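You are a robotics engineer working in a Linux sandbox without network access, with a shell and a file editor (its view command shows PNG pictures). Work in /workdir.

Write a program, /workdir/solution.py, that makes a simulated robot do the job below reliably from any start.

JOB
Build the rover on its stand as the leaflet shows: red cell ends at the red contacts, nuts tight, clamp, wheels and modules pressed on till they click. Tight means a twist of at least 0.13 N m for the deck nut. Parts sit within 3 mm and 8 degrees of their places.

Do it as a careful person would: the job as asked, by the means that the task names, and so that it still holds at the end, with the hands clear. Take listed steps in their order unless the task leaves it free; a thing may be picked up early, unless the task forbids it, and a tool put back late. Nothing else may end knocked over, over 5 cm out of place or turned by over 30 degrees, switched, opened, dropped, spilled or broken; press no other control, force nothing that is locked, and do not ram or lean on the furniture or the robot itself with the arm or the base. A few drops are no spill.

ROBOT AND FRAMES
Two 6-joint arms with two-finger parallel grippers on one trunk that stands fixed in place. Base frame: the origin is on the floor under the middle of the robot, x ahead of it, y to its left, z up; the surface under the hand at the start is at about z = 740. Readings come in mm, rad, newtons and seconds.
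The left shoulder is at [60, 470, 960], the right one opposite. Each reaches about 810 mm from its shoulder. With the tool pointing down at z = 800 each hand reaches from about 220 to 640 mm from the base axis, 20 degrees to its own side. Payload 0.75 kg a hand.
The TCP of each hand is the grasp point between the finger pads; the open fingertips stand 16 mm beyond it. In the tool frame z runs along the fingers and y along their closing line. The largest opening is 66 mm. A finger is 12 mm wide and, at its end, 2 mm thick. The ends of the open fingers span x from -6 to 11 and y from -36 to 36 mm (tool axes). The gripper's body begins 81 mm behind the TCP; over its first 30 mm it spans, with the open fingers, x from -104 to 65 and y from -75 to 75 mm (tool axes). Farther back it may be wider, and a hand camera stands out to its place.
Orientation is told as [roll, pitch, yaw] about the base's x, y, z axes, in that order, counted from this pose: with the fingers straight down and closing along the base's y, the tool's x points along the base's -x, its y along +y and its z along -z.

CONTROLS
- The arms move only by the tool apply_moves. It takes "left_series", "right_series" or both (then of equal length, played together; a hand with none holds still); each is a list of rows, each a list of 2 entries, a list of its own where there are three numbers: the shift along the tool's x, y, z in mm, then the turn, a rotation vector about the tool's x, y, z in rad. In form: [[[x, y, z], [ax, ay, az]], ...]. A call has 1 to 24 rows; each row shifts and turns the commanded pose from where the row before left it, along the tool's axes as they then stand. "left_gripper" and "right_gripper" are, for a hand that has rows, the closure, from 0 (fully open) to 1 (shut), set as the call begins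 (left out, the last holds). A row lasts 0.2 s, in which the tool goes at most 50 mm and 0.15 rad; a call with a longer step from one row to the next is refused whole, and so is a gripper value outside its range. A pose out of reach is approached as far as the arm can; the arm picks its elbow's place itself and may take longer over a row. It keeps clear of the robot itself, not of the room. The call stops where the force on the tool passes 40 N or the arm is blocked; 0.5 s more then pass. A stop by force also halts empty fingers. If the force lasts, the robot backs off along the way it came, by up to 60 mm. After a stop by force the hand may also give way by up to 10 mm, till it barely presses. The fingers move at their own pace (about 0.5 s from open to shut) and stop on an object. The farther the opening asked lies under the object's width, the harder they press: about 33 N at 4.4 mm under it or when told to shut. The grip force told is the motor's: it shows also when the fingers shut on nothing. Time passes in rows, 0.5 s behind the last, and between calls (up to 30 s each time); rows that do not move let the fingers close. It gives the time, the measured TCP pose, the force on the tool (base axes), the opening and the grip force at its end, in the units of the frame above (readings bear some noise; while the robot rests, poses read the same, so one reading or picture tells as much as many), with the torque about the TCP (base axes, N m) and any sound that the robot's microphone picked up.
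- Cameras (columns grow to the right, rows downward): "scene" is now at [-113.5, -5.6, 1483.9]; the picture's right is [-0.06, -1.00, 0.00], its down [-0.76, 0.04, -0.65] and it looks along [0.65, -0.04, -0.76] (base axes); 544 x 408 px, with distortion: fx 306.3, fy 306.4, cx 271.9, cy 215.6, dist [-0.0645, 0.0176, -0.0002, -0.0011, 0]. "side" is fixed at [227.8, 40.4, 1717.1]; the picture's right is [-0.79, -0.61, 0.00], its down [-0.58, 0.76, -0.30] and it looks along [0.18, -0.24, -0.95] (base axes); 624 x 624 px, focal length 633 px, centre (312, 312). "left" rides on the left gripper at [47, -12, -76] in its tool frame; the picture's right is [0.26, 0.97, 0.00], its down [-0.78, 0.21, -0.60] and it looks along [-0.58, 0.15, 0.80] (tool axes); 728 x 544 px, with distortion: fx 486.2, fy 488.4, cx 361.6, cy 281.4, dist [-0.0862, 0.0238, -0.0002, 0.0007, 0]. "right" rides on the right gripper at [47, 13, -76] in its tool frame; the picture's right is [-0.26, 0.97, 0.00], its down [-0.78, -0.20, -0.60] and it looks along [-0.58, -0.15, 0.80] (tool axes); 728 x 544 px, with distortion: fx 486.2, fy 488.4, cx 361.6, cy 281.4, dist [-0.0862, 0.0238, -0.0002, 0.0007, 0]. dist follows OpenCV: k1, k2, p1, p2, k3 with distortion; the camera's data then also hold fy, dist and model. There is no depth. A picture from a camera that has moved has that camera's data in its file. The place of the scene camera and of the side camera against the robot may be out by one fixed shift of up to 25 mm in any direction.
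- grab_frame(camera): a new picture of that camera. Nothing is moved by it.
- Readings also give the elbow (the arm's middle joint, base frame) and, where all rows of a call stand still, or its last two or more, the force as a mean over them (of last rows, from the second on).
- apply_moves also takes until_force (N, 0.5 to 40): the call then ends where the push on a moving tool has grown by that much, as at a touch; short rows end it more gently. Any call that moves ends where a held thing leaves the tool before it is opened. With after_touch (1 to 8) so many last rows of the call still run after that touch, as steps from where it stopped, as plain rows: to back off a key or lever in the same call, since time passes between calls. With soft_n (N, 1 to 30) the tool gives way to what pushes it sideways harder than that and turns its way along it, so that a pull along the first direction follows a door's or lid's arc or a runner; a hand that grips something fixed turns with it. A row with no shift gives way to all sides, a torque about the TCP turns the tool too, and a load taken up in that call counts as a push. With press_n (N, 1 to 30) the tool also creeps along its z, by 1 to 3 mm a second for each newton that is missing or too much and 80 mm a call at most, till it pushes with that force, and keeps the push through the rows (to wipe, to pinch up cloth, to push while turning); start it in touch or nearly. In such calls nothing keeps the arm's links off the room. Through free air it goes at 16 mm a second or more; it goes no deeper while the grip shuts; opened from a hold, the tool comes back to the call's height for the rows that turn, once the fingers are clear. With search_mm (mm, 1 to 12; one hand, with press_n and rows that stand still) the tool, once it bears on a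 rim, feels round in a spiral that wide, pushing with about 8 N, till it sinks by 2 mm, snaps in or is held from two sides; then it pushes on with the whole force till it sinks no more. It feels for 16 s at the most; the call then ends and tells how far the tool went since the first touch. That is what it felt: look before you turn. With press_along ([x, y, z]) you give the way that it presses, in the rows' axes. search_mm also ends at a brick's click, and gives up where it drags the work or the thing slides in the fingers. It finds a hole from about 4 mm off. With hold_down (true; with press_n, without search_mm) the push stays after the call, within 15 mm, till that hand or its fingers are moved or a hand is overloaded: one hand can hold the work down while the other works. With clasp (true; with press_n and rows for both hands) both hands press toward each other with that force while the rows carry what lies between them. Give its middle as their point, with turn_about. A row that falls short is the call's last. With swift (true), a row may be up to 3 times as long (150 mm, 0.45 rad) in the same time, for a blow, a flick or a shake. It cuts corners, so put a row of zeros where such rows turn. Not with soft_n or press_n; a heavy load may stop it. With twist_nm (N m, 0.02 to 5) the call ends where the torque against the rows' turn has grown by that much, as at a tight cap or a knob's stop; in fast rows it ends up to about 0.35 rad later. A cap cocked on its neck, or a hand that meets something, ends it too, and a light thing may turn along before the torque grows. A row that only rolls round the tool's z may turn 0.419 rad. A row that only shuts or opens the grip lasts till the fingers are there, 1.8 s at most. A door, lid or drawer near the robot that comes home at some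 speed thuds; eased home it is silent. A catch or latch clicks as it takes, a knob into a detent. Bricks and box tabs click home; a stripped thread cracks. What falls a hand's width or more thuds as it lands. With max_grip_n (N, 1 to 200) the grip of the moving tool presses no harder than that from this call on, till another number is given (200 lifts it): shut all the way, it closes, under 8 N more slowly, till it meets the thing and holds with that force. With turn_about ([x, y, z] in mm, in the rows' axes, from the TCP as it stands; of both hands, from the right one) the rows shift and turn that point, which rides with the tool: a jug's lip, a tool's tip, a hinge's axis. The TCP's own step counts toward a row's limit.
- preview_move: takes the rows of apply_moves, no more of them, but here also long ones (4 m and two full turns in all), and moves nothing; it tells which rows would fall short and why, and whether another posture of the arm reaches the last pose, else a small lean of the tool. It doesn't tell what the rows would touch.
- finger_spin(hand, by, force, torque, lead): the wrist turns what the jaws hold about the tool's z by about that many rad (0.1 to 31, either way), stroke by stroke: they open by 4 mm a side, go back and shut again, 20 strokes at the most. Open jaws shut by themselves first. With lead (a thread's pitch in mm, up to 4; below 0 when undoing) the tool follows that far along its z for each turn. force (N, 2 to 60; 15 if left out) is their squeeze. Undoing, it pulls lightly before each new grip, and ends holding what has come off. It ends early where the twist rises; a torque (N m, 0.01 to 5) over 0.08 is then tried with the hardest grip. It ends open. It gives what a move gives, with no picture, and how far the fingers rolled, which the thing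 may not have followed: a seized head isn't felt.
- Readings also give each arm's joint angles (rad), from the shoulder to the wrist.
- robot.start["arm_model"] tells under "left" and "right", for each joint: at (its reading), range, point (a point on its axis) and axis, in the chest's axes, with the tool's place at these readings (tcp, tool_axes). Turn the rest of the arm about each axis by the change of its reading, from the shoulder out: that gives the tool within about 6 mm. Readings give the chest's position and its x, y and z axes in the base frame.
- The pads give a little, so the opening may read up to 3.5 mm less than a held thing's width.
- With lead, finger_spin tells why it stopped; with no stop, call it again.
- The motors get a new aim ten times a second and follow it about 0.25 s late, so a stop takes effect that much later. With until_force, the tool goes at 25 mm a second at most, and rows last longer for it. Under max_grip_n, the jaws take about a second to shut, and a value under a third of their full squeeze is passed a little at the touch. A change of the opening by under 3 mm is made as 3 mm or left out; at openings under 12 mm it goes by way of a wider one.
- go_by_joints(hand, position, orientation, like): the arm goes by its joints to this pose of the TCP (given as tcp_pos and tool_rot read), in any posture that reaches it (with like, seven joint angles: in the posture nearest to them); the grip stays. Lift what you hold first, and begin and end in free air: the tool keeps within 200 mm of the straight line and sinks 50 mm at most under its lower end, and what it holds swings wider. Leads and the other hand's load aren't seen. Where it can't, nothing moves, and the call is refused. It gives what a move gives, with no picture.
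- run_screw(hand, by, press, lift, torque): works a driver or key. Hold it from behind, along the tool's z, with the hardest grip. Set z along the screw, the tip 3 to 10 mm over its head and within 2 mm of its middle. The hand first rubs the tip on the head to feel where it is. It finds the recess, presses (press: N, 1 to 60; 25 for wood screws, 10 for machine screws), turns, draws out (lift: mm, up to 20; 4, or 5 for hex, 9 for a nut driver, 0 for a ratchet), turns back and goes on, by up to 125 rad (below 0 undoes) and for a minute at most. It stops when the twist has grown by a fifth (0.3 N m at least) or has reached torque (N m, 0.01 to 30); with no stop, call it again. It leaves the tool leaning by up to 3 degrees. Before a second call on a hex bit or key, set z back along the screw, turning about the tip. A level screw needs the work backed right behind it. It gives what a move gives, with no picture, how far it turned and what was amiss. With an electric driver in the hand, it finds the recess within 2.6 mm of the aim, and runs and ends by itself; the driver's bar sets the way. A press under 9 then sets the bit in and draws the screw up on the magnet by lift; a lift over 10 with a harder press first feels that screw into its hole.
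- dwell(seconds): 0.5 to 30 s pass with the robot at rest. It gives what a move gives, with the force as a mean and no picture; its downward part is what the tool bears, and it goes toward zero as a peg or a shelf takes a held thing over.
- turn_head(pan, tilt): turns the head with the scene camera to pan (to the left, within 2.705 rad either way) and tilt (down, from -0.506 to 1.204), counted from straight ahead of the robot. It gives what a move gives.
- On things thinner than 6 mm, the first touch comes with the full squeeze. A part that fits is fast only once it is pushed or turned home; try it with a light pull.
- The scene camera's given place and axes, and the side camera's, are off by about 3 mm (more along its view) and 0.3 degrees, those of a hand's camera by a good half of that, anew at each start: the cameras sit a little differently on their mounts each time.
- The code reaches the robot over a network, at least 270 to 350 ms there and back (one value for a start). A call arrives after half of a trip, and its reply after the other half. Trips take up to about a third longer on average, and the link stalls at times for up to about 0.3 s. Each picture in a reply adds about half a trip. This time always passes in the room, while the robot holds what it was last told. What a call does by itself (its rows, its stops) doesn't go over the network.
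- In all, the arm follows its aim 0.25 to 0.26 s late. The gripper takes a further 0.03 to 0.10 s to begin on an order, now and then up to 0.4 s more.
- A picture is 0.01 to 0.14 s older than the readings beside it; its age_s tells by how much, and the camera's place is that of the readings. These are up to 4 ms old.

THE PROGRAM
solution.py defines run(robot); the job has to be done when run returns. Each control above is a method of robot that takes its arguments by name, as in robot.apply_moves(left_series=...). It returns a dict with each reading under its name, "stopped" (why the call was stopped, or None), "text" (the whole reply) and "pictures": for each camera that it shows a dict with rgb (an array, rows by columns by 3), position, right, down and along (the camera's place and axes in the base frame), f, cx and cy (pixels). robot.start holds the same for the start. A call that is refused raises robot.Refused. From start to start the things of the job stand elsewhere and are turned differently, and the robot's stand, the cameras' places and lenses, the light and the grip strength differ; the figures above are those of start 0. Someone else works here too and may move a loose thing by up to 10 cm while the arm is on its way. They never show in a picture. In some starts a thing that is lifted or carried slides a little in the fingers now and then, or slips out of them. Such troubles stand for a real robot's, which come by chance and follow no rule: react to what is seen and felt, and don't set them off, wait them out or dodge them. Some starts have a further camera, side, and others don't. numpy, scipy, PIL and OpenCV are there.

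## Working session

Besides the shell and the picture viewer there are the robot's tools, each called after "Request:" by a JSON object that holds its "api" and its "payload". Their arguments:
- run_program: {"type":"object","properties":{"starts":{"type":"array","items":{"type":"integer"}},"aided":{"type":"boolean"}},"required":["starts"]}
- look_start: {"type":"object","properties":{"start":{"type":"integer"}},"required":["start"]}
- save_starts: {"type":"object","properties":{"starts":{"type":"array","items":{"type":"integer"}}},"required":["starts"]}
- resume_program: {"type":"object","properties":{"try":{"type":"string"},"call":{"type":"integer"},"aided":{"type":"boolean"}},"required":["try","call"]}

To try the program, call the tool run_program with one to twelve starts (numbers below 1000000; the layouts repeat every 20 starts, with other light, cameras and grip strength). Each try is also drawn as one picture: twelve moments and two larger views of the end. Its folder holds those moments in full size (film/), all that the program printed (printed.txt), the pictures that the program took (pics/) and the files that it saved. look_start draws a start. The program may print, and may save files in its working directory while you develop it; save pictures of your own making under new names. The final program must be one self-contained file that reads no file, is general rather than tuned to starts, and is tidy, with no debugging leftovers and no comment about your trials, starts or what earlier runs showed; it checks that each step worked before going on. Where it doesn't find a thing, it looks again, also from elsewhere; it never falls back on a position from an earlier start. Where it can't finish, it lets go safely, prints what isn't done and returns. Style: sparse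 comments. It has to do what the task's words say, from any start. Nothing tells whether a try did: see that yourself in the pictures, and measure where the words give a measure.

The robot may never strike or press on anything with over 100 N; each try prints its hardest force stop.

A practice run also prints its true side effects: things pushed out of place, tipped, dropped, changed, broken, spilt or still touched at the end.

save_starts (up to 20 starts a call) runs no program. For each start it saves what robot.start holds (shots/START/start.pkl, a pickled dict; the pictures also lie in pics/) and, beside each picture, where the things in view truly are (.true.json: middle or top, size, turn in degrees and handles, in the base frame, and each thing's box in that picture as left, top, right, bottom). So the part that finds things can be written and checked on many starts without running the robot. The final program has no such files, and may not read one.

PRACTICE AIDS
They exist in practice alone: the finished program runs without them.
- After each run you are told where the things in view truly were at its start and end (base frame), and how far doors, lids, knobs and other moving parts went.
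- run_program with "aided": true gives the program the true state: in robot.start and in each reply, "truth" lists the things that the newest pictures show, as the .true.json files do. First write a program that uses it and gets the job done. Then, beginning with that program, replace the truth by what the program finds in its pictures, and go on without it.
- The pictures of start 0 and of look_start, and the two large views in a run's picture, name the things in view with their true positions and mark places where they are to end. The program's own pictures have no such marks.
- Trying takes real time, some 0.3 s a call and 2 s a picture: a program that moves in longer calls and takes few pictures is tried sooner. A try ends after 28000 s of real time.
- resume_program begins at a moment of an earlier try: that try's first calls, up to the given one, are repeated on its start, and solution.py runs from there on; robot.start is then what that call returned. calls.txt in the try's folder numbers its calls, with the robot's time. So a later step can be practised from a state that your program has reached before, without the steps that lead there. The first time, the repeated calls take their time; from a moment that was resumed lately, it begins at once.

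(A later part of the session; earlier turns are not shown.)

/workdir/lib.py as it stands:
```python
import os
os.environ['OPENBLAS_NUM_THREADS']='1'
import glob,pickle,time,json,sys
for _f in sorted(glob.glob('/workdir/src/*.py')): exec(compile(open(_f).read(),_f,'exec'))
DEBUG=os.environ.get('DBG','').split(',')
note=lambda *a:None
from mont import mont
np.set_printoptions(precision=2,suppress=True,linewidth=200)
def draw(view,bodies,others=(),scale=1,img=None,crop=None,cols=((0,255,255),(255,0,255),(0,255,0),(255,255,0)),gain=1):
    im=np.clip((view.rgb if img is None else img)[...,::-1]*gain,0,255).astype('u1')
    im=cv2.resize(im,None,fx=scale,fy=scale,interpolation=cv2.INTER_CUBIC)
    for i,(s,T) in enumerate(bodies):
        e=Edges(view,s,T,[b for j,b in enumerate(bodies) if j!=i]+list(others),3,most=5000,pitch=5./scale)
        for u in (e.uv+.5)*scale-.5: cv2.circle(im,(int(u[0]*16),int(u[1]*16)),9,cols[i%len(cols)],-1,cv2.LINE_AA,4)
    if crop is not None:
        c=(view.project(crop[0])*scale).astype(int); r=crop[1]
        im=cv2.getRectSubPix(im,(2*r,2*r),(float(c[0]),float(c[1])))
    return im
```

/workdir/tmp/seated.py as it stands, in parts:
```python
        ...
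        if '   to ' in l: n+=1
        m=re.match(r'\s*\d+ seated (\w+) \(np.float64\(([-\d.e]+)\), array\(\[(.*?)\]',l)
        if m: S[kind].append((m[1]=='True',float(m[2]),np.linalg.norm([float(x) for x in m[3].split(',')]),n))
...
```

```bash
cd /workdir && cat runs/035_start307/out.txt | sed 's/np.float64//g; s/array//g; s/  */ /g' | awk '($1>=491 && $1<=578) ' | grep -e " look" -e mark| cut -c1-160; cat tmp/t2.py; ./py show.py 035_start307 514 522 533 561 569 573 -z 1 -c 3
```

```text
491 look 53 0.84 0 0.00 [ 0.32 0.44 0. 0. -0. -2.76]
495 look 518 0.83 93 0.38 [ 0.12 0.45 0. 0. -0. -2.58]
500 look 334 0.89 900 0.51 [-0.67 1.15 0. -0. -0. -3.02]
500 mark 31 0.52 [ 0.69 -0.77 0. ]
502 look 900 0.82 0 0.00 [-0.67 1.15 0. -0. -0. -3.02]
504 look 717 0.77 0 0.00 [-0.67 1.15 0. -0. -0. -3.02]
514 look 96 0.85 465 0.54 [-0.66 1.04 0. -0. 0. -2.6 ]
514 mark 16 0.55 [-0.16 -0.08 -0. ]
517 look 178 0.90 408 0.53 [-0.66 1.18 0. -0. 0. -2.89]
517 mark 0 0.00 [0. 0. 0.]
522 look 38 0.94 405 0.47 [ 0.9 -0.22 0. 0. -0. -5.22]
522 mark 0 0.00 [0. 0. 0.]
527 look 9 0.62 399 0.51 [ 0.85 -0.57 0. 0. -0. -5.99]
527 mark 0 0.00 [0. 0. 0.]
529 look 12 0.90 410 0.51 [ 1.19 -0.39 0. 0. -0. -6.43]
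529 mark 0 0.00 [0. 0. 0.]
533 look 204 0.95 389 0.49 [ 1.01 -0.4 0. 0. -0. -6.38]
533 mark 0 0.00 [0. 0. 0.]
537 look 425 0.77 900 0.50 [ 1.04 -0.65 0. 0. -0. -5.68]
540 look 495 0.80 900 0.46 [ 1.03 -0.59 0. 0. -0. -6.12]
542 look 510 0.78 801 0.43 [ 1.11 -0.58 0. 0. -0. -6.89]
544 look 613 0.73 900 0.48 [ 0.92 -0.7 0. 0. -0. -6.19]
546 look 473 0.81 749 0.41 [ 1.03 -0.75 0. 0. -0. -6.35]
546 mark 31 0.41 [0.02 0.39 0. ]
549 look 900 0.76 0 0.00 [ 1.03 -0.75 0. 0. -0. -6.35]
551 look 725 0.83 0 0.00 [ 1.03 -0.75 0. 0. -0. -6.35]
561 look 112 0.82 772 0.50 [ 1.1 -0.86 0. 0. -0. -5.34]
561 mark 11 0.19 [ 0.02 -0.1 -0. ]
564 look 97 0.77 640 0.51 [ 1.13 -0.73 0. 0. -0. -5.56]
564 mark 0 0.00 [0. 0. 0.]
569 look 93 0.82 582 0.52 [ 1.07 -0.75 0. 0. -0. -5.92]
569 mark 0 0.00 [0. 0. 0.]
573 look 549 0.78 900 0.45 [ 0.71 -0.86 0. 0. -0. -6.59]
575 look 609 0.76 900 0.44 [ 0.77 -0.68 0. 0. -0. -7. ]
578 look 442 0.84 900 0.43 [ 0.7 -0.58 0. 0. -0. -6.36]
from show import *
import sys
NAME={'spacer':'spacer','nut':'nut','cell':'cell','wheel':'wheel','motor':'motor','clamp':'clamp','deck':'deck'}
first=True
for d in sorted(glob.glob('/workdir/runs/%s*'%sys.argv[1])):
    run=d.split('/')[-1]; L=logs(run); prev=None; out=[]; n=0
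    # M origin in base frame from early truth
    for c,r in L.items():
        if first and r['truth']: print(sorted({t['name'] for t in r['truth']})); first=False
        ld=r['load']
        if ld and r['truth'] and ld[0] in NAME:
            tr=[t for t in r['truth'] if NAME[ld[0]] in t['name'] and not (ld[0]=='deck' and ('spacer' in t['name'] or 'nut' in t['name'])) and not (ld[0]=='motor' and 'clamp' in t['name'])]
            if not tr: continue
            p=apply(inv(r['base']),ld[1][:3,3]); t=min(tr,key=lambda t:norm(np.array(t['centre'])-p))
            dz=t['centre'][2]-748-ld[1][2,3]
            if prev!=ld[0]: n+=1; base={'nut':-2,'deck':10}.get(ld[0],0)
            if abs(dz-base)>2.5 and (prev!=ld[0] or abs(dz-last)>1.5): out.append('%d:%s%s %.1f t%s'%(c,'' if prev!=ld[0] else '+',ld[0],dz-base,t.get('tilt')))
            last=dz
        prev=ld and ld[0]
    print(run,n,' | '.join(out)[:420])
```

View /workdir/tmp/m.png

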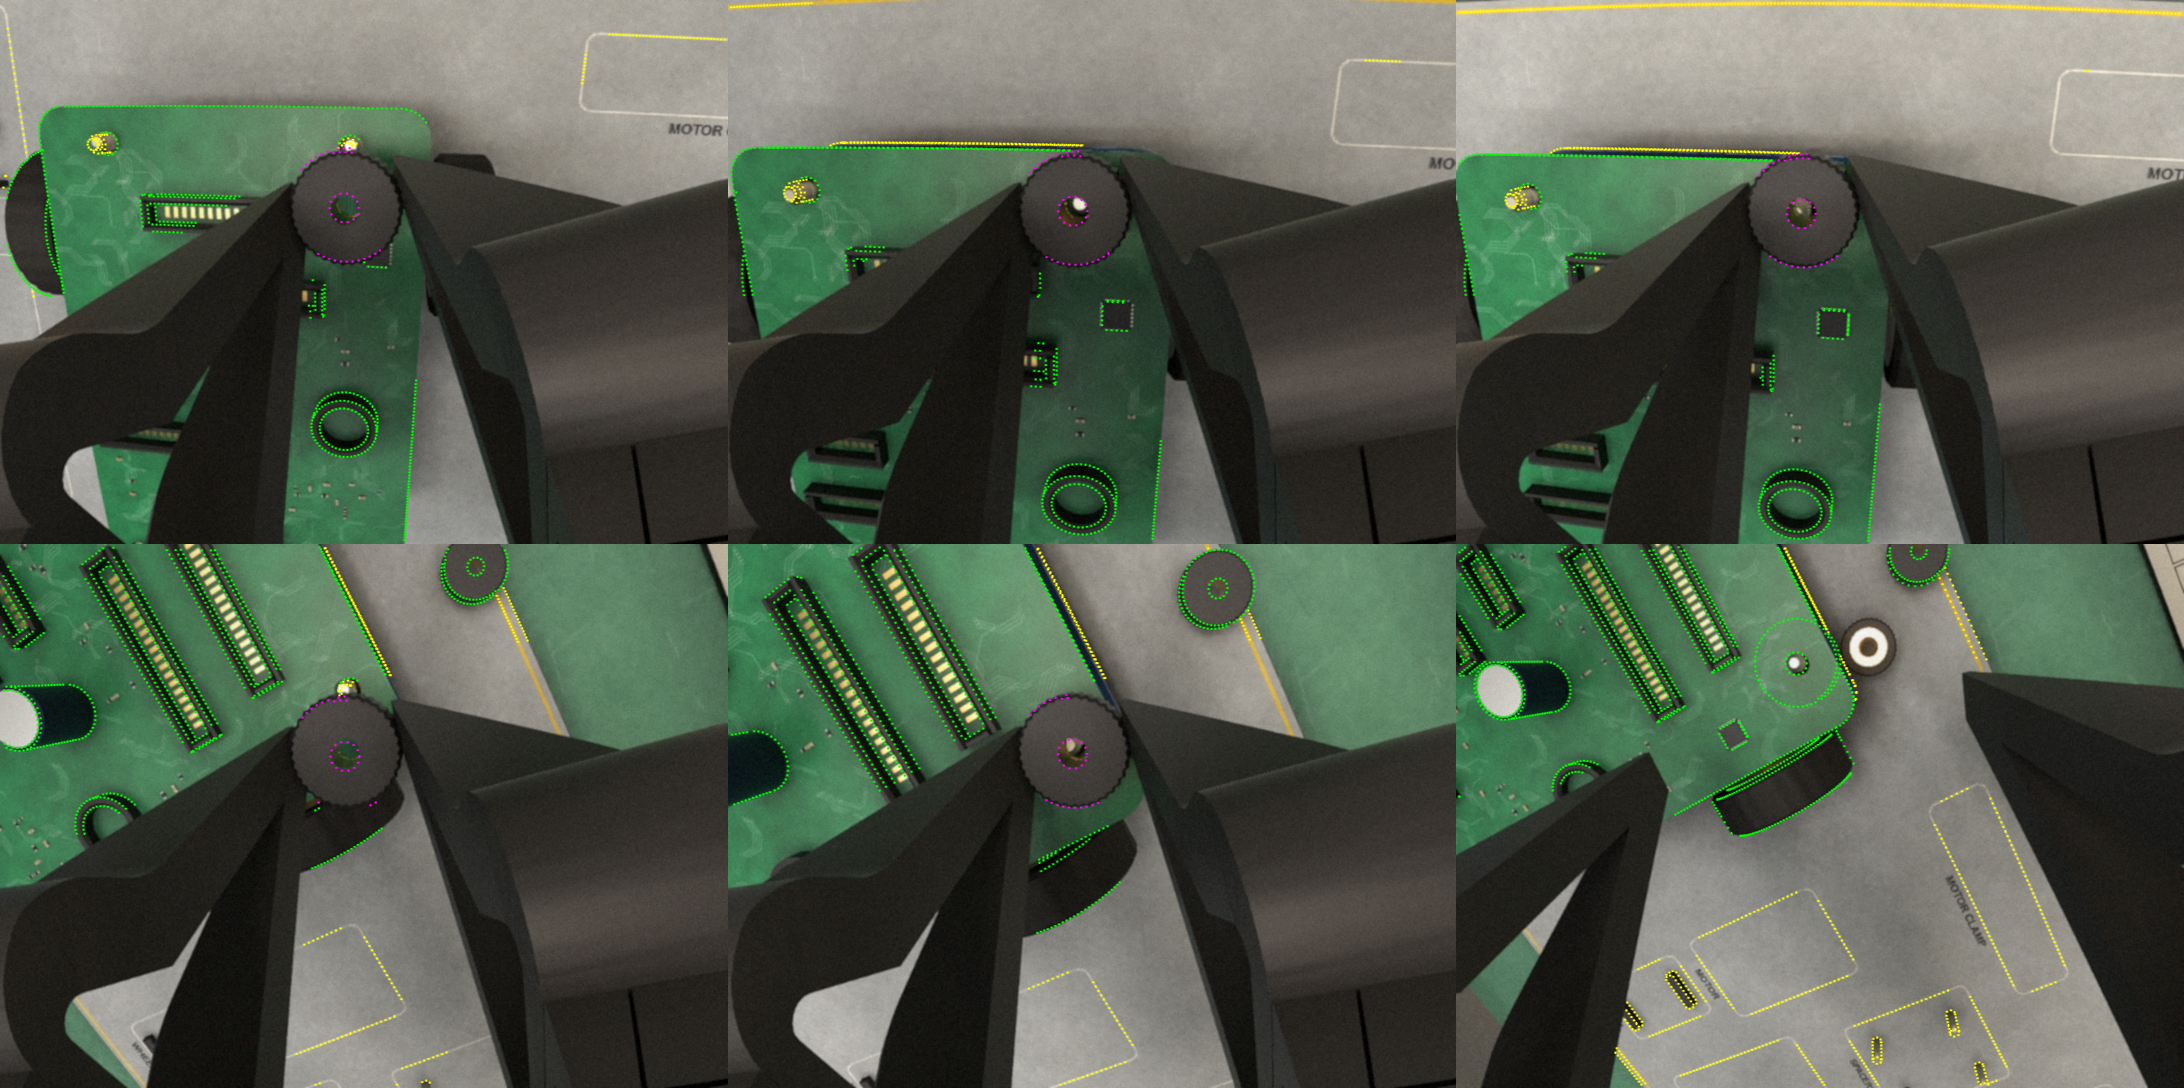

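```bash
cd /workdir && ls && ls src && wc src/*
```

```text
ba.py
build.py
cal.py
exp
lib.py
models.py
mont.py
o.sh
parts.py
pics
py
runs
shots
show.py
solution.py
src
src_026
src_030
src_031pre
src_034
start0
sub.py
tmp
a_geom.py
b_shape.py
c_vision.py
d_arm.py
e_kit.py
f_world.py
g_plan.py
h_bench.py
i_work.py
j_build.py
   142    450   3154 src/a_geom.py
   153   1041   7779 src/b_shape.py
   236   1668  12300 src/c_vision.py
   247   1588  12472 src/d_arm.py
   172   1567  10378 src/e_kit.py
   324   2126  16998 src/f_world.py
   279   2060  14661 src/g_plan.py
   216   1294  10893 src/h_bench.py
   300   1919  15869 src/i_work.py
   421   2539  20970 src/j_build.py
  2490  16252 125474 total
```

```bash
cd /workdir && cat src/j_build.py
```

```text
# ---------------------------------------------------------------- fitting parts

class Fitter(Handler):
    """Puts parts into their seats."""

    def __init__(self, rig):
        super().__init__(rig)
        self.planned, self.heard = ORIGIN, 0

    def goal(self, seat):
        return (seat.host.part if seat.host else self.chassis).T @ shifted(seat.T, seat.proud * EZ)

    def sense(self, hand, seat, doubt=.5):
        """One look at a seat and at the held part."""
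        view = self.look(hand)
        if view.amiss:
            raise Stopped('the rover is not seen on its stand')
        if seat.mark and not seat.part:
            goal, others = self.goal(seat), self.bodies(self.chassis, seat.host and seat.host.part)
            fit = Fit(seat.mark, goal, world_spread(goal, [doubt, doubt, .1], .001), [view], others, worth=40)
            note('mark', fit.count, '%.2f' % fit.share, fit.T[:3, 3] - goal[:3, 3])
            if fit.count > 12 and fit.share > .3:
                seat.T = seat.T @ pose(change(goal, fit.T)[:3])
        if hand.load:
            self.feel_load(hand, view)
        return view

    def over(self, hand, seat, height, aside=0.):
        """The tool pose that holds the part over its seat."""
        goal = seat.kind.nearest(self.goal(seat), self.planned)
        return shifted(goal, seat.way * height + aside) @ inv(hand.grip)

    def tip(self, hand, seat):
        """The held part's tip in the tool's frame, its height over its place, and how far aside it is."""
        goal = seat.kind.nearest(self.goal(seat), hand.held)
        tip = -seat.tip * seat.way @ goal[:3, :3]
        off = apply(hand.held, tip) - apply(goal, tip)
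        return apply(hand.grip, tip), off @ seat.way, off - seat.way * (off @ seat.way)

    def line_up(self, hand, seat, height, aside=0., free=True, force=0 * EZ):
        size = seat.kind.size
        self.steer(hand, self.over(hand, seat, height, aside), self.tip(hand, seat)[0], seat.way,
                   (.6 * size, 3 if seat.kind.round else size), free, force)
        note('  to %.1f' % height, '%.1f' % norm(force), '%.2f' % self.tip(hand, seat)[1], self.tip(hand, seat)[2], hand.arm.force)
        return self.tip(hand, seat)[1]

    def resistance(self, hand, seat):
        return hand.base[:3, :3] @ hand.arm.force @ seat.way

    def enter(self, hand, seat, close):
        """Brings the held part past the rims of its seat, feeling round in a spiral where it lands on one."""
        for over in (4, 1.7, -.5, -3)[close:]:
            height = self.line_up(hand, seat, max(seat.entry + over, -.3), free=over > 1)
            if height > seat.entry + max(over, 1) + 2.5 and self.resistance(hand, seat) > 5:
                return False
        u, k = unit(np.cross(seat.way, EX)), 0
        v = np.cross(seat.way, u)
        for _ in range(26):
            if height < seat.inside or k > (8 if seat.kind is NUT else 17):
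                break
            aside = (u * np.cos(2.4 * k) + v * np.sin(2.4 * k)) * .45 * np.sqrt(k)
            force = (unit(aside - self.tip(hand, seat)[2]) - seat.way) * min(k / 2, 1.5)
            target = min(height, seat.entry + 1.5) - (1.5 if k else 2)
            before, height = height, self.line_up(hand, seat, target, aside, False, force)
            if before - height < .9:
                k += 1
                if k % 6 == 0:
                    self.sense(hand, seat)
                    height = self.tip(hand, seat)[1]
        return height < seat.inside

    def latched(self):
        return self.rig.catches[self.heard:][-1:] == [1]

    def home(self, hand, seat, slack):
        """Whether the held part may be let go. A nut stays on the tip of its stud only if it is well centred."""
        _, height, aside = self.tip(hand, seat)
        return self.latched() if seat.clicks else height < slack and (seat.kind is not NUT or norm(aside) < .7 + slack / 2.5)

    def drive(self, hand, seat):
        """Pushes an entered part on, harder and harder, till it is home or goes no farther."""
        _, height, aside = self.tip(hand, seat)
        force, push = 0., seat.slant - seat.way
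        if height > 14:
            self.glide(hand, self.over(hand, seat, 7), 6., False)
            height = self.tip(hand, seat)[1]
        while force < 2 * seat.push and height > -7 and norm(self.tip(hand, seat)[2]) < 5:
            if self.home(hand, seat, .8) or force and self.resistance(hand, seat) > seat.push:
                break
            before, advance = height, np.clip(height + .3, 1, 3)
            try:
                height = self.line_up(hand, seat, height - advance, aside / 2, False, force * push)
            except Stopped:
                break
            if before - height < .3 * advance or height < 0:
                force += max(1.5, seat.push / 7)
        if seat.kind is not NUT or self.resistance(hand, seat) > 5:
            hand.arm.ease(5 * self.latched() * push @ hand.base[:3, :3])
        if not self.latched():
            self.sense(hand, seat)
        note('seated', self.latched(), self.tip(hand, seat)[1:], hand.arm.force)
        return self.home(hand, seat, 1.7)

    def withdraw(self, hand, seat, height):
        """Draws the held part back, by 3 mm at least, to a height over where it may first touch."""
        distance = max(seat.entry + height - self.tip(hand, seat)[1], 3)
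        self.glide(hand, shifted(hand.tool(), seat.way * distance), 6., False)
        if hand.arm.astray and height > 5:
            hand.arm.resume()

    def insert(self, hand, seat):
        """Puts the held part into its seat, trying anew while it lands on a rim; False if it is still out."""
        nut, width = seat.kind is NUT, hand.pinch[1]
        self.go(hand, self.over(hand, seat, seat.entry + 24) @ pose([-10 * nut, 0, 0]), 35.)
        self.sense(hand, seat)
        tool = self.over(hand, seat, 0)[None]
        if strain(hand, tool, -.02)[0] == np.inf or crowding(self.relief(), tool, width, width)[0] > 3:
            note('awkward', strain(hand, tool, -.02), crowding(self.relief(), tool, width, width))
            return False
        self.glide(hand, self.over(hand, seat, seat.entry + 10))
        self.line_up(hand, seat, seat.entry + 6.5)
        tries = 5 if nut else 3
        for k in range(1, tries + 1):
            self.sense(hand, seat)
            if self.enter(hand, seat, nut and k > 1):
                for _ in range(2):
                    if self.tip(hand, seat)[1] < seat.inside + 2 and self.drive(hand, seat):
                        return True
            if self.home(hand, seat, 2.5 * (k > 2)) or not nut and self.tip(hand, seat)[1] < seat.inside:
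                return True
            self.withdraw(hand, seat, 18 if k == tries else 2 if nut else 6.5)
        return False

    def leave(self, hand, seat):
        """Lets go of a part in its seat; tells whether it is home."""
        seat.part, hand.load.seat = hand.load, seat
        self.release(hand)
        height = self.recheck(hand, seat)
        return self.latched() if seat.clicks else height < 2.2 and seat.kind is not NUT

    def press(self, seat):
        """Presses a part that lies in its seat on."""
        hand, g = self.hold_in_place(seat.part, 20 * seat.way)
        self.planned = seat.part.T
        self.take_up(hand, seat.part, g)
        self.drive(hand, seat)
        return self.leave(hand, seat)

    def inspect(self, hand, seat):
        """How far a part that was let go stands out of its seat; None if it isn't seen in it."""
        view, kind, part = self.sense(hand, seat), seat.kind, seat.part
        goal = kind.nearest(self.goal(seat), part.T)
        others = self.finder.fixed + self.bodies(part)
        fits = [Fit(kind.shape, T, world_spread(T, shift, turn), [view], others)
                for T, shift, turn in ((goal, [.5, .5, .3], .01), (part.T, 2., .06))]
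        note('inspect', *[(f.count, round(f.share, 2), change(goal, f.T) * [1, 1, 1, 1e3, 1e3, 1e3]) for f in fits])
        fit = fits[0 if self.latched() else int(fits[1].score > 1.3 * fits[0].score + 5)]
        part.T, height = fit.T, (fit.T - goal)[:3, 3] @ seat.way
        distance, turn = kind.off(fit.T, shifted(goal, seat.way * np.clip(height, 0, seat.inside)))
        return height if self.latched() or fit.share > .18 and distance < 2.5 and turn < .12 else None

    def recheck(self, hand, seat):
        """Inspects a seat, if need be from other sides too; empties it if its part is not seen in it."""
        part = seat.part
        for k in range(3):
            if k:
                hand = self.turn_to(self.goal(seat)[:3, 3], 170, along=unit(rz(2.5 * k) @ [.35, 0, -1] - seat.way))
            if (height := self.inspect(hand, seat)) is not None:
                return height
        seat.empty()
        part.seat = None
        self.lose(part)

    def stroke(self, hand, tools, grip):
        """Turns a nut along the tool poses and goes back; tells the twist that the wrist has felt."""
        arm, pad = hand.arm, (PAD_X, 0, 13)

        def stray(tool):
            return norm(apply(hand.tool(), pad) - apply(tool, pad))
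        for _ in range(4):
            if stray(tools[0]) > 1.1:
                self.steer(hand, tools[0], pad)
        path = [hand.joints(T) for T in tools]
        arm.slide(path[1:], 10., wait=5, width=0, max_grip_n=grip)
        twist, held = arm.torque[5] / tools[0][2, 2], stray(tools[-1]) < 6 and 18.5 < arm.width < 24
        note('stroke', len(tools) - 1, grip, apply(hand.tool(), pad) - apply(tools[-1], pad), 'twist %.3f w %.1f' % (twist, arm.width), arm.force)
        if not held:
            arm.open_to(34)
            raise Stopped('the fingers came off the nut')
        arm.slide(path[-2::-1], 10., wait=3, width=29)
        return twist

    def screw_down(self, seat):
        """Runs a nut down with a light grip. Then tightens it in short strokes, till a firm grip slips on it."""
        part = seat.part
        hand, tools = plan_stroke(self.hands, self.relief(part), self.goal(seat)[:3, 3] - seat.proud * EZ)
        note('stroke plan', hand.arm.name, len(tools), tools[0][:3, 2])
        self.use(hand)
        self.gauge(hand, seat, tools[[min(len(tools) - 1, 20), 0]])
        placed = pose(self.goal(seat)[:3, 3] - seat.proud * EZ) @ tools
        hand.arm.open_to(29, 1)
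        self.glide(hand, shifted(placed[0], (seat.proud + 7) * EZ))
        self.glide(hand, shifted(placed[0], seat.proud * EZ), 5.)
        while seat.proud > .25:
            heights = [h for h in seat.proud - LEAD * STRIDE * np.arange(len(tools)) if h > .2]
            seat.idle.append(self.stroke(hand, [shifted(T, EZ * max(h - 1, 0)) for T, h in zip(placed, heights)], 8))
            seat.proud, part.T = heights[-1], self.goal(seat)
        tight, twists = False, []
        while not tight and len(twists) < 30:
            twists.append(self.stroke(hand, placed[:5], 23) - min(np.median(seat.idle), .03))
            seat.strokes += 1
            tight = len(twists) > 7 and np.median(twists[-5:]) > TIGHT * np.clip(1.6 - seat.strokes / 30, 0, 1)
        seat.proud, part.T = 0., self.goal(seat)
        self.back_off(hand, 35)
        self.gauge(hand, seat, tools[[0, min(len(tools) - 1, 20)]])
        return tight and not seat.proud

    def gauge(self, hand, seat, tools):
        """Sees from two sides that a nut is on its stud, where it is, and whether it is as high as reckoned."""
        views = []
        hand.arm.open_to(WIDEST, 1)
        for tool in tools:
            self.go(hand, pose(self.goal(seat)[:3, 3] + 30 * EZ) @ tool)
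            views.append(self.look(hand))
        goal = self.goal(seat)
        fit = Fit(NUT.shape, goal, world_spread(goal, [1.2, 1.2, 2.5], .01), views, self.finder.fixed + self.bodies(seat.part))
        off = change(goal, fit.T)[:3]
        note('gauge', fit.count, '%.2f' % fit.share, fit.T[:3, 3] - goal[:3, 3])
        if fit.share < .2:
            self.recheck(hand, seat)
            raise Moved('the nut was not seen from there')
        seat.T = seat.T @ pose(off * [1, 1, 0])
        if abs(off[2]) > 1.4:
            seat.proud = float(np.clip(seat.proud + off[2] - .3, 0, THREAD))


# ---------------------------------------------------------------- the job

SPAN, LEFT_OFF = 675., 36.


class Builder(Fitter):
    def __init__(self, rig):
        super().__init__(rig)
        self.seats, self.stuck = seats(), False

    def see_face(self, wheel):
        """A wheel's hub can only be told from its cap in a view from the side."""
        centre, axis = wheel.T[:3, 3], wheel.T[:3, 2]
        if all(abs(unit(v.T[:3, 3] - centre) @ axis) < .5 or norm(v.T[:3, 3] - centre) > 260 for v in wheel.views):
            view = self.look(self.turn_to(centre, 190, along=unit(-axis * np.sign(axis @ centre) - EZ)))
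            if not self.review(wheel, view):
                self.lose(wheel, [view])

    def recover(self, seat):
        """Frees a hand that was stopped; puts back what it holds, or looks for what it has lost."""
        hand, part, self.stuck = self.active, self.active.load, False
        if part and not part.seat and hand.arm.width > hand.pinch[1] - 6:
            near = False
            if seat and seat.kind is part.kind:
                _, height, aside = self.tip(hand, seat)
                near = height < seat.entry + 10 and norm(aside) < 8
            if near and self.home(hand, seat, 2.5):
                seat.done = self.leave(hand, seat)
                return
            try:
                self.withdraw(hand, seat, 18) if near else self.glide(hand, shifted(hand.tool(), 25 * EZ), 8., False)
            except Stopped:
                print(f'The {part.kind.name} is caught.')
            else:
                return self.put_back(hand)
        if part:
            part.T, hand.load = hand.held, None
        hand.arm.open_to(max(hand.arm.width, 20) + 6)
        self.back_off(hand, 30)
        if part and not part.seat:
            self.lose(part)

    def persist(self, step_, done, seat=None, tries=12):
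        """Takes a step again and again, recovering from its troubles, till it is done."""
        self.shunned, self.heard = [], len(self.rig.catches)
        for _ in range(tries):
            try:
                if self.stuck:
                    self.recover(seat)
                if not done():
                    step_()
            except (Trouble, ValueError, cv2.error) as why:
                print(f'Once more: {why}.')
                note('TROUBLE', why, '' if isinstance(why, Trouble) else traceback.format_exc())
                self.stuck = isinstance(why, Stopped) or bool(self.active.load)
            if done() and not self.stuck:
                return True
        return False

    def choose(self, seat):
        """The nearest part that can be brought to a seat, and the plan for it. Clears the way if there is none."""
        goal, lift = self.goal(seat), seat.way * (seat.entry + 24)
        if all(p.seat for p in self.parts if p.kind is seat.kind):
            self.survey(seat.kind)
        loose = sorted([p for p in self.parts if not p.seat], key=lambda p: norm(p.T[:3, 3] - goal[:3, 3]))
        spares = [p for p in loose if p.kind is seat.kind]
        if not spares:
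            raise Trouble(f'no {seat.kind.name} is to be seen')
        for part in spares:
            if part.kind is WHEEL:
                self.see_face(part)
            if move := self.plan(part, goal, lift):
                return part, move
        for part, other in itertools.product(spares, loose):
            near = min(norm(other.T[:3, 3] - T[:3, 3]) for T in (part.T, goal)) < other.kind.size + 80
            if other is not part and near and self.plan(part, goal, lift, other):
                self.park(other)
                raise Moved(f'the {other.kind.name} was in the way')
        self.lose(spares[0])

    def bring(self, seat):
        """Moves a part one step on toward a seat; tells whether it is then home."""
        if seat.kind is NUT:
            self.sense(self.turn_to(self.goal(seat)[:3, 3], 140), seat, .9)
        part, move = self.choose(seat)
        hand, self.planned = move.hand, move.end
        self.pick(part, move)
        if not move.final:
            self.set_down(hand, move.end)
        elif self.insert(hand, seat):
            return self.leave(hand, seat)
        else:
            self.shunned.append(move.start @ grasps_of(part.kind).poses[move.grasp])
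            self.put_back(hand)
        return False

    def advance(self, seat):
        seat.done = (self.bring if not seat.part else self.screw_down if seat.kind is NUT else self.press)(seat)

    def fill(self, seat):
        if not self.persist(lambda: self.advance(seat), lambda: seat.done, seat):
            raise Trouble(f'the {seat.kind.name} could not be fitted')
        note('DONE', seat.kind.name)
        if seat.kind is DECK:
            self.cover_chassis(seat)
        self.finder.ground = Relief([(MAT, ORIGIN)] + self.bodies(*[p for p in self.parts if not p.seat]))

    def cover_chassis(self, seat):
        """From now on the rover is followed by its deck."""
        deck = self.top = seat.part
        level = pose([*deck.T[:2, 3], seat.T[2, 3]], rz(heading(deck.T[:, 0])))
        self.shift_rover(level @ inv(self.goal(seat)))
        deck.T = level

    def audit(self):
        """While more catches were heard to let go than to take again, presses the clicked parts on once more."""
        clicked = [seat for seat in self.seats if seat.clicks and seat.done]
        for seat in clicked[::-1]:
            self.persist(lambda: self.press(seat), lambda: sum(self.rig.catches) >= len(clicked), seat, 1)

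    def overreach(self):
        """How far the station has to come nearer till the arms reach all over the chassis with ease."""
        far = np.array([(*at, 0) for at in STUDS[:2]] + [(60, 40, 0), (60, -40, 0)])
        for d in range(0, 100, 4):
            if np.min([norm((far - d * EX - hand.shoulder)[:, :2]) for hand in self.hands], 0).max() < SPAN - 10 * (d > 0):
                break
        return d

    def draw_near(self):
        """Clears the strip before the station and pulls it nearer."""
        for part in self.parts:
            P = apply(part.T, part.kind.shape.hull)
            if P[:, 0].min() < MAT_X[0] + 3 and np.abs(P[:, 1]).min() < MAT_Y + 15:
                return self.park(part)
        self.haul(self.overreach())

    def offset(self):
        """How far the ends of the station are from where they stood."""
        ends = np.array([(0, MAT_Y * side, 0) for side in BOTH])
        return norm(apply(self.active.drift(), ends) - ends).max()

    def prepare(self):
        self.begin()
        if self.overreach():
            self.persist(self.draw_near, lambda: not self.overreach())
            self.parts = []
            self.survey()

    def build(self):
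        """Fills the seats in order; one that has lost its part meanwhile is filled again."""
        self.prepare()
        for _ in range(len(self.seats) + 5):
            for seat in [seat for seat in self.seats if not seat.done][:1]:
                self.fill(seat)
                self.audit()

    def finish(self):
        """Lays down what is still held, puts the station back and takes the hands away."""
        if self.active:
            self.persist(lambda: None, lambda: True, tries=3)
        if all(hand.anchor for hand in self.hands) and self.active:
            self.persist(self.push_back, lambda: self.offset() < LEFT_OFF, tries=4)
        for hand in self.hands * 2:
            with suppress(Trouble):
                if norm(hand.tool()[:3, 3] - hand.tool(hand.idle)[:3, 3]) > 40:
                    self.rest(hand)


def seats():
    """The places of all parts, in the leaflet's order."""
    shaft = Shape(rod((0, 0), (-2.3, 9.5), 3, WHITE) + rod((0, 0), (8.2, 15.5), 4.9, YELLOW), bevel=.8)
    motors = [Seat(MOTOR, pose([44, 40 * s, 35.1], rx(PI * (s > 0))), 13, 11, 8, inside=3.) for s in BOTH]
    clamp = Seat(CLAMP, pose([44.05, 0, 51.1]), 6.5, 5, 32)
    wheels = [Seat(WHEEL, pose([0, -25.5, 0], rx(-PI / 2)), 10.3, 8, 30, motor, shaft, s * EY, -.3 * EZ)
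              for s, motor in zip(BOTH, motors)]
    cells = [Seat(CELL, pose([x, 0, 33.1], rx(-red * PI / 2)), 15, 9, 9) for x, red in CELL_SEATS.items()]
    spacers = [Seat(SPACER, pose([*at, 41.1]), 42.5, 17, 5, mark=Shape(stud((0, 0), 41.1))) for at in STUDS]
    deck = Seat(DECK, pose([0, 0, 60.5]), 8.2, 2, 8)
    nuts = [Seat(NUT, pose([*at, 68.9]), 1.5, 8, 3, mark=Shape(stud((0, 0), 68.9 + THREAD)), inside=.9) for at in STUDS]
    modules = [Seat(kind, pose(at), entry, at[2], 32, deck, slant=.25 * EX * (kind is RANGE)) for kind, at, entry in (
        (CONTROLLER, (43, 0, 13.5), 4.4), (DRIVER, (-9, 33, 13.5), 4.4), (SOUNDER, (-9, -34, 11.5), 5),
        (RANGE, (-57.6, 0, 25), 5.9))]
    return [*motors, clamp, *wheels, *cells, *spacers, deck, *nuts, *modules]
```

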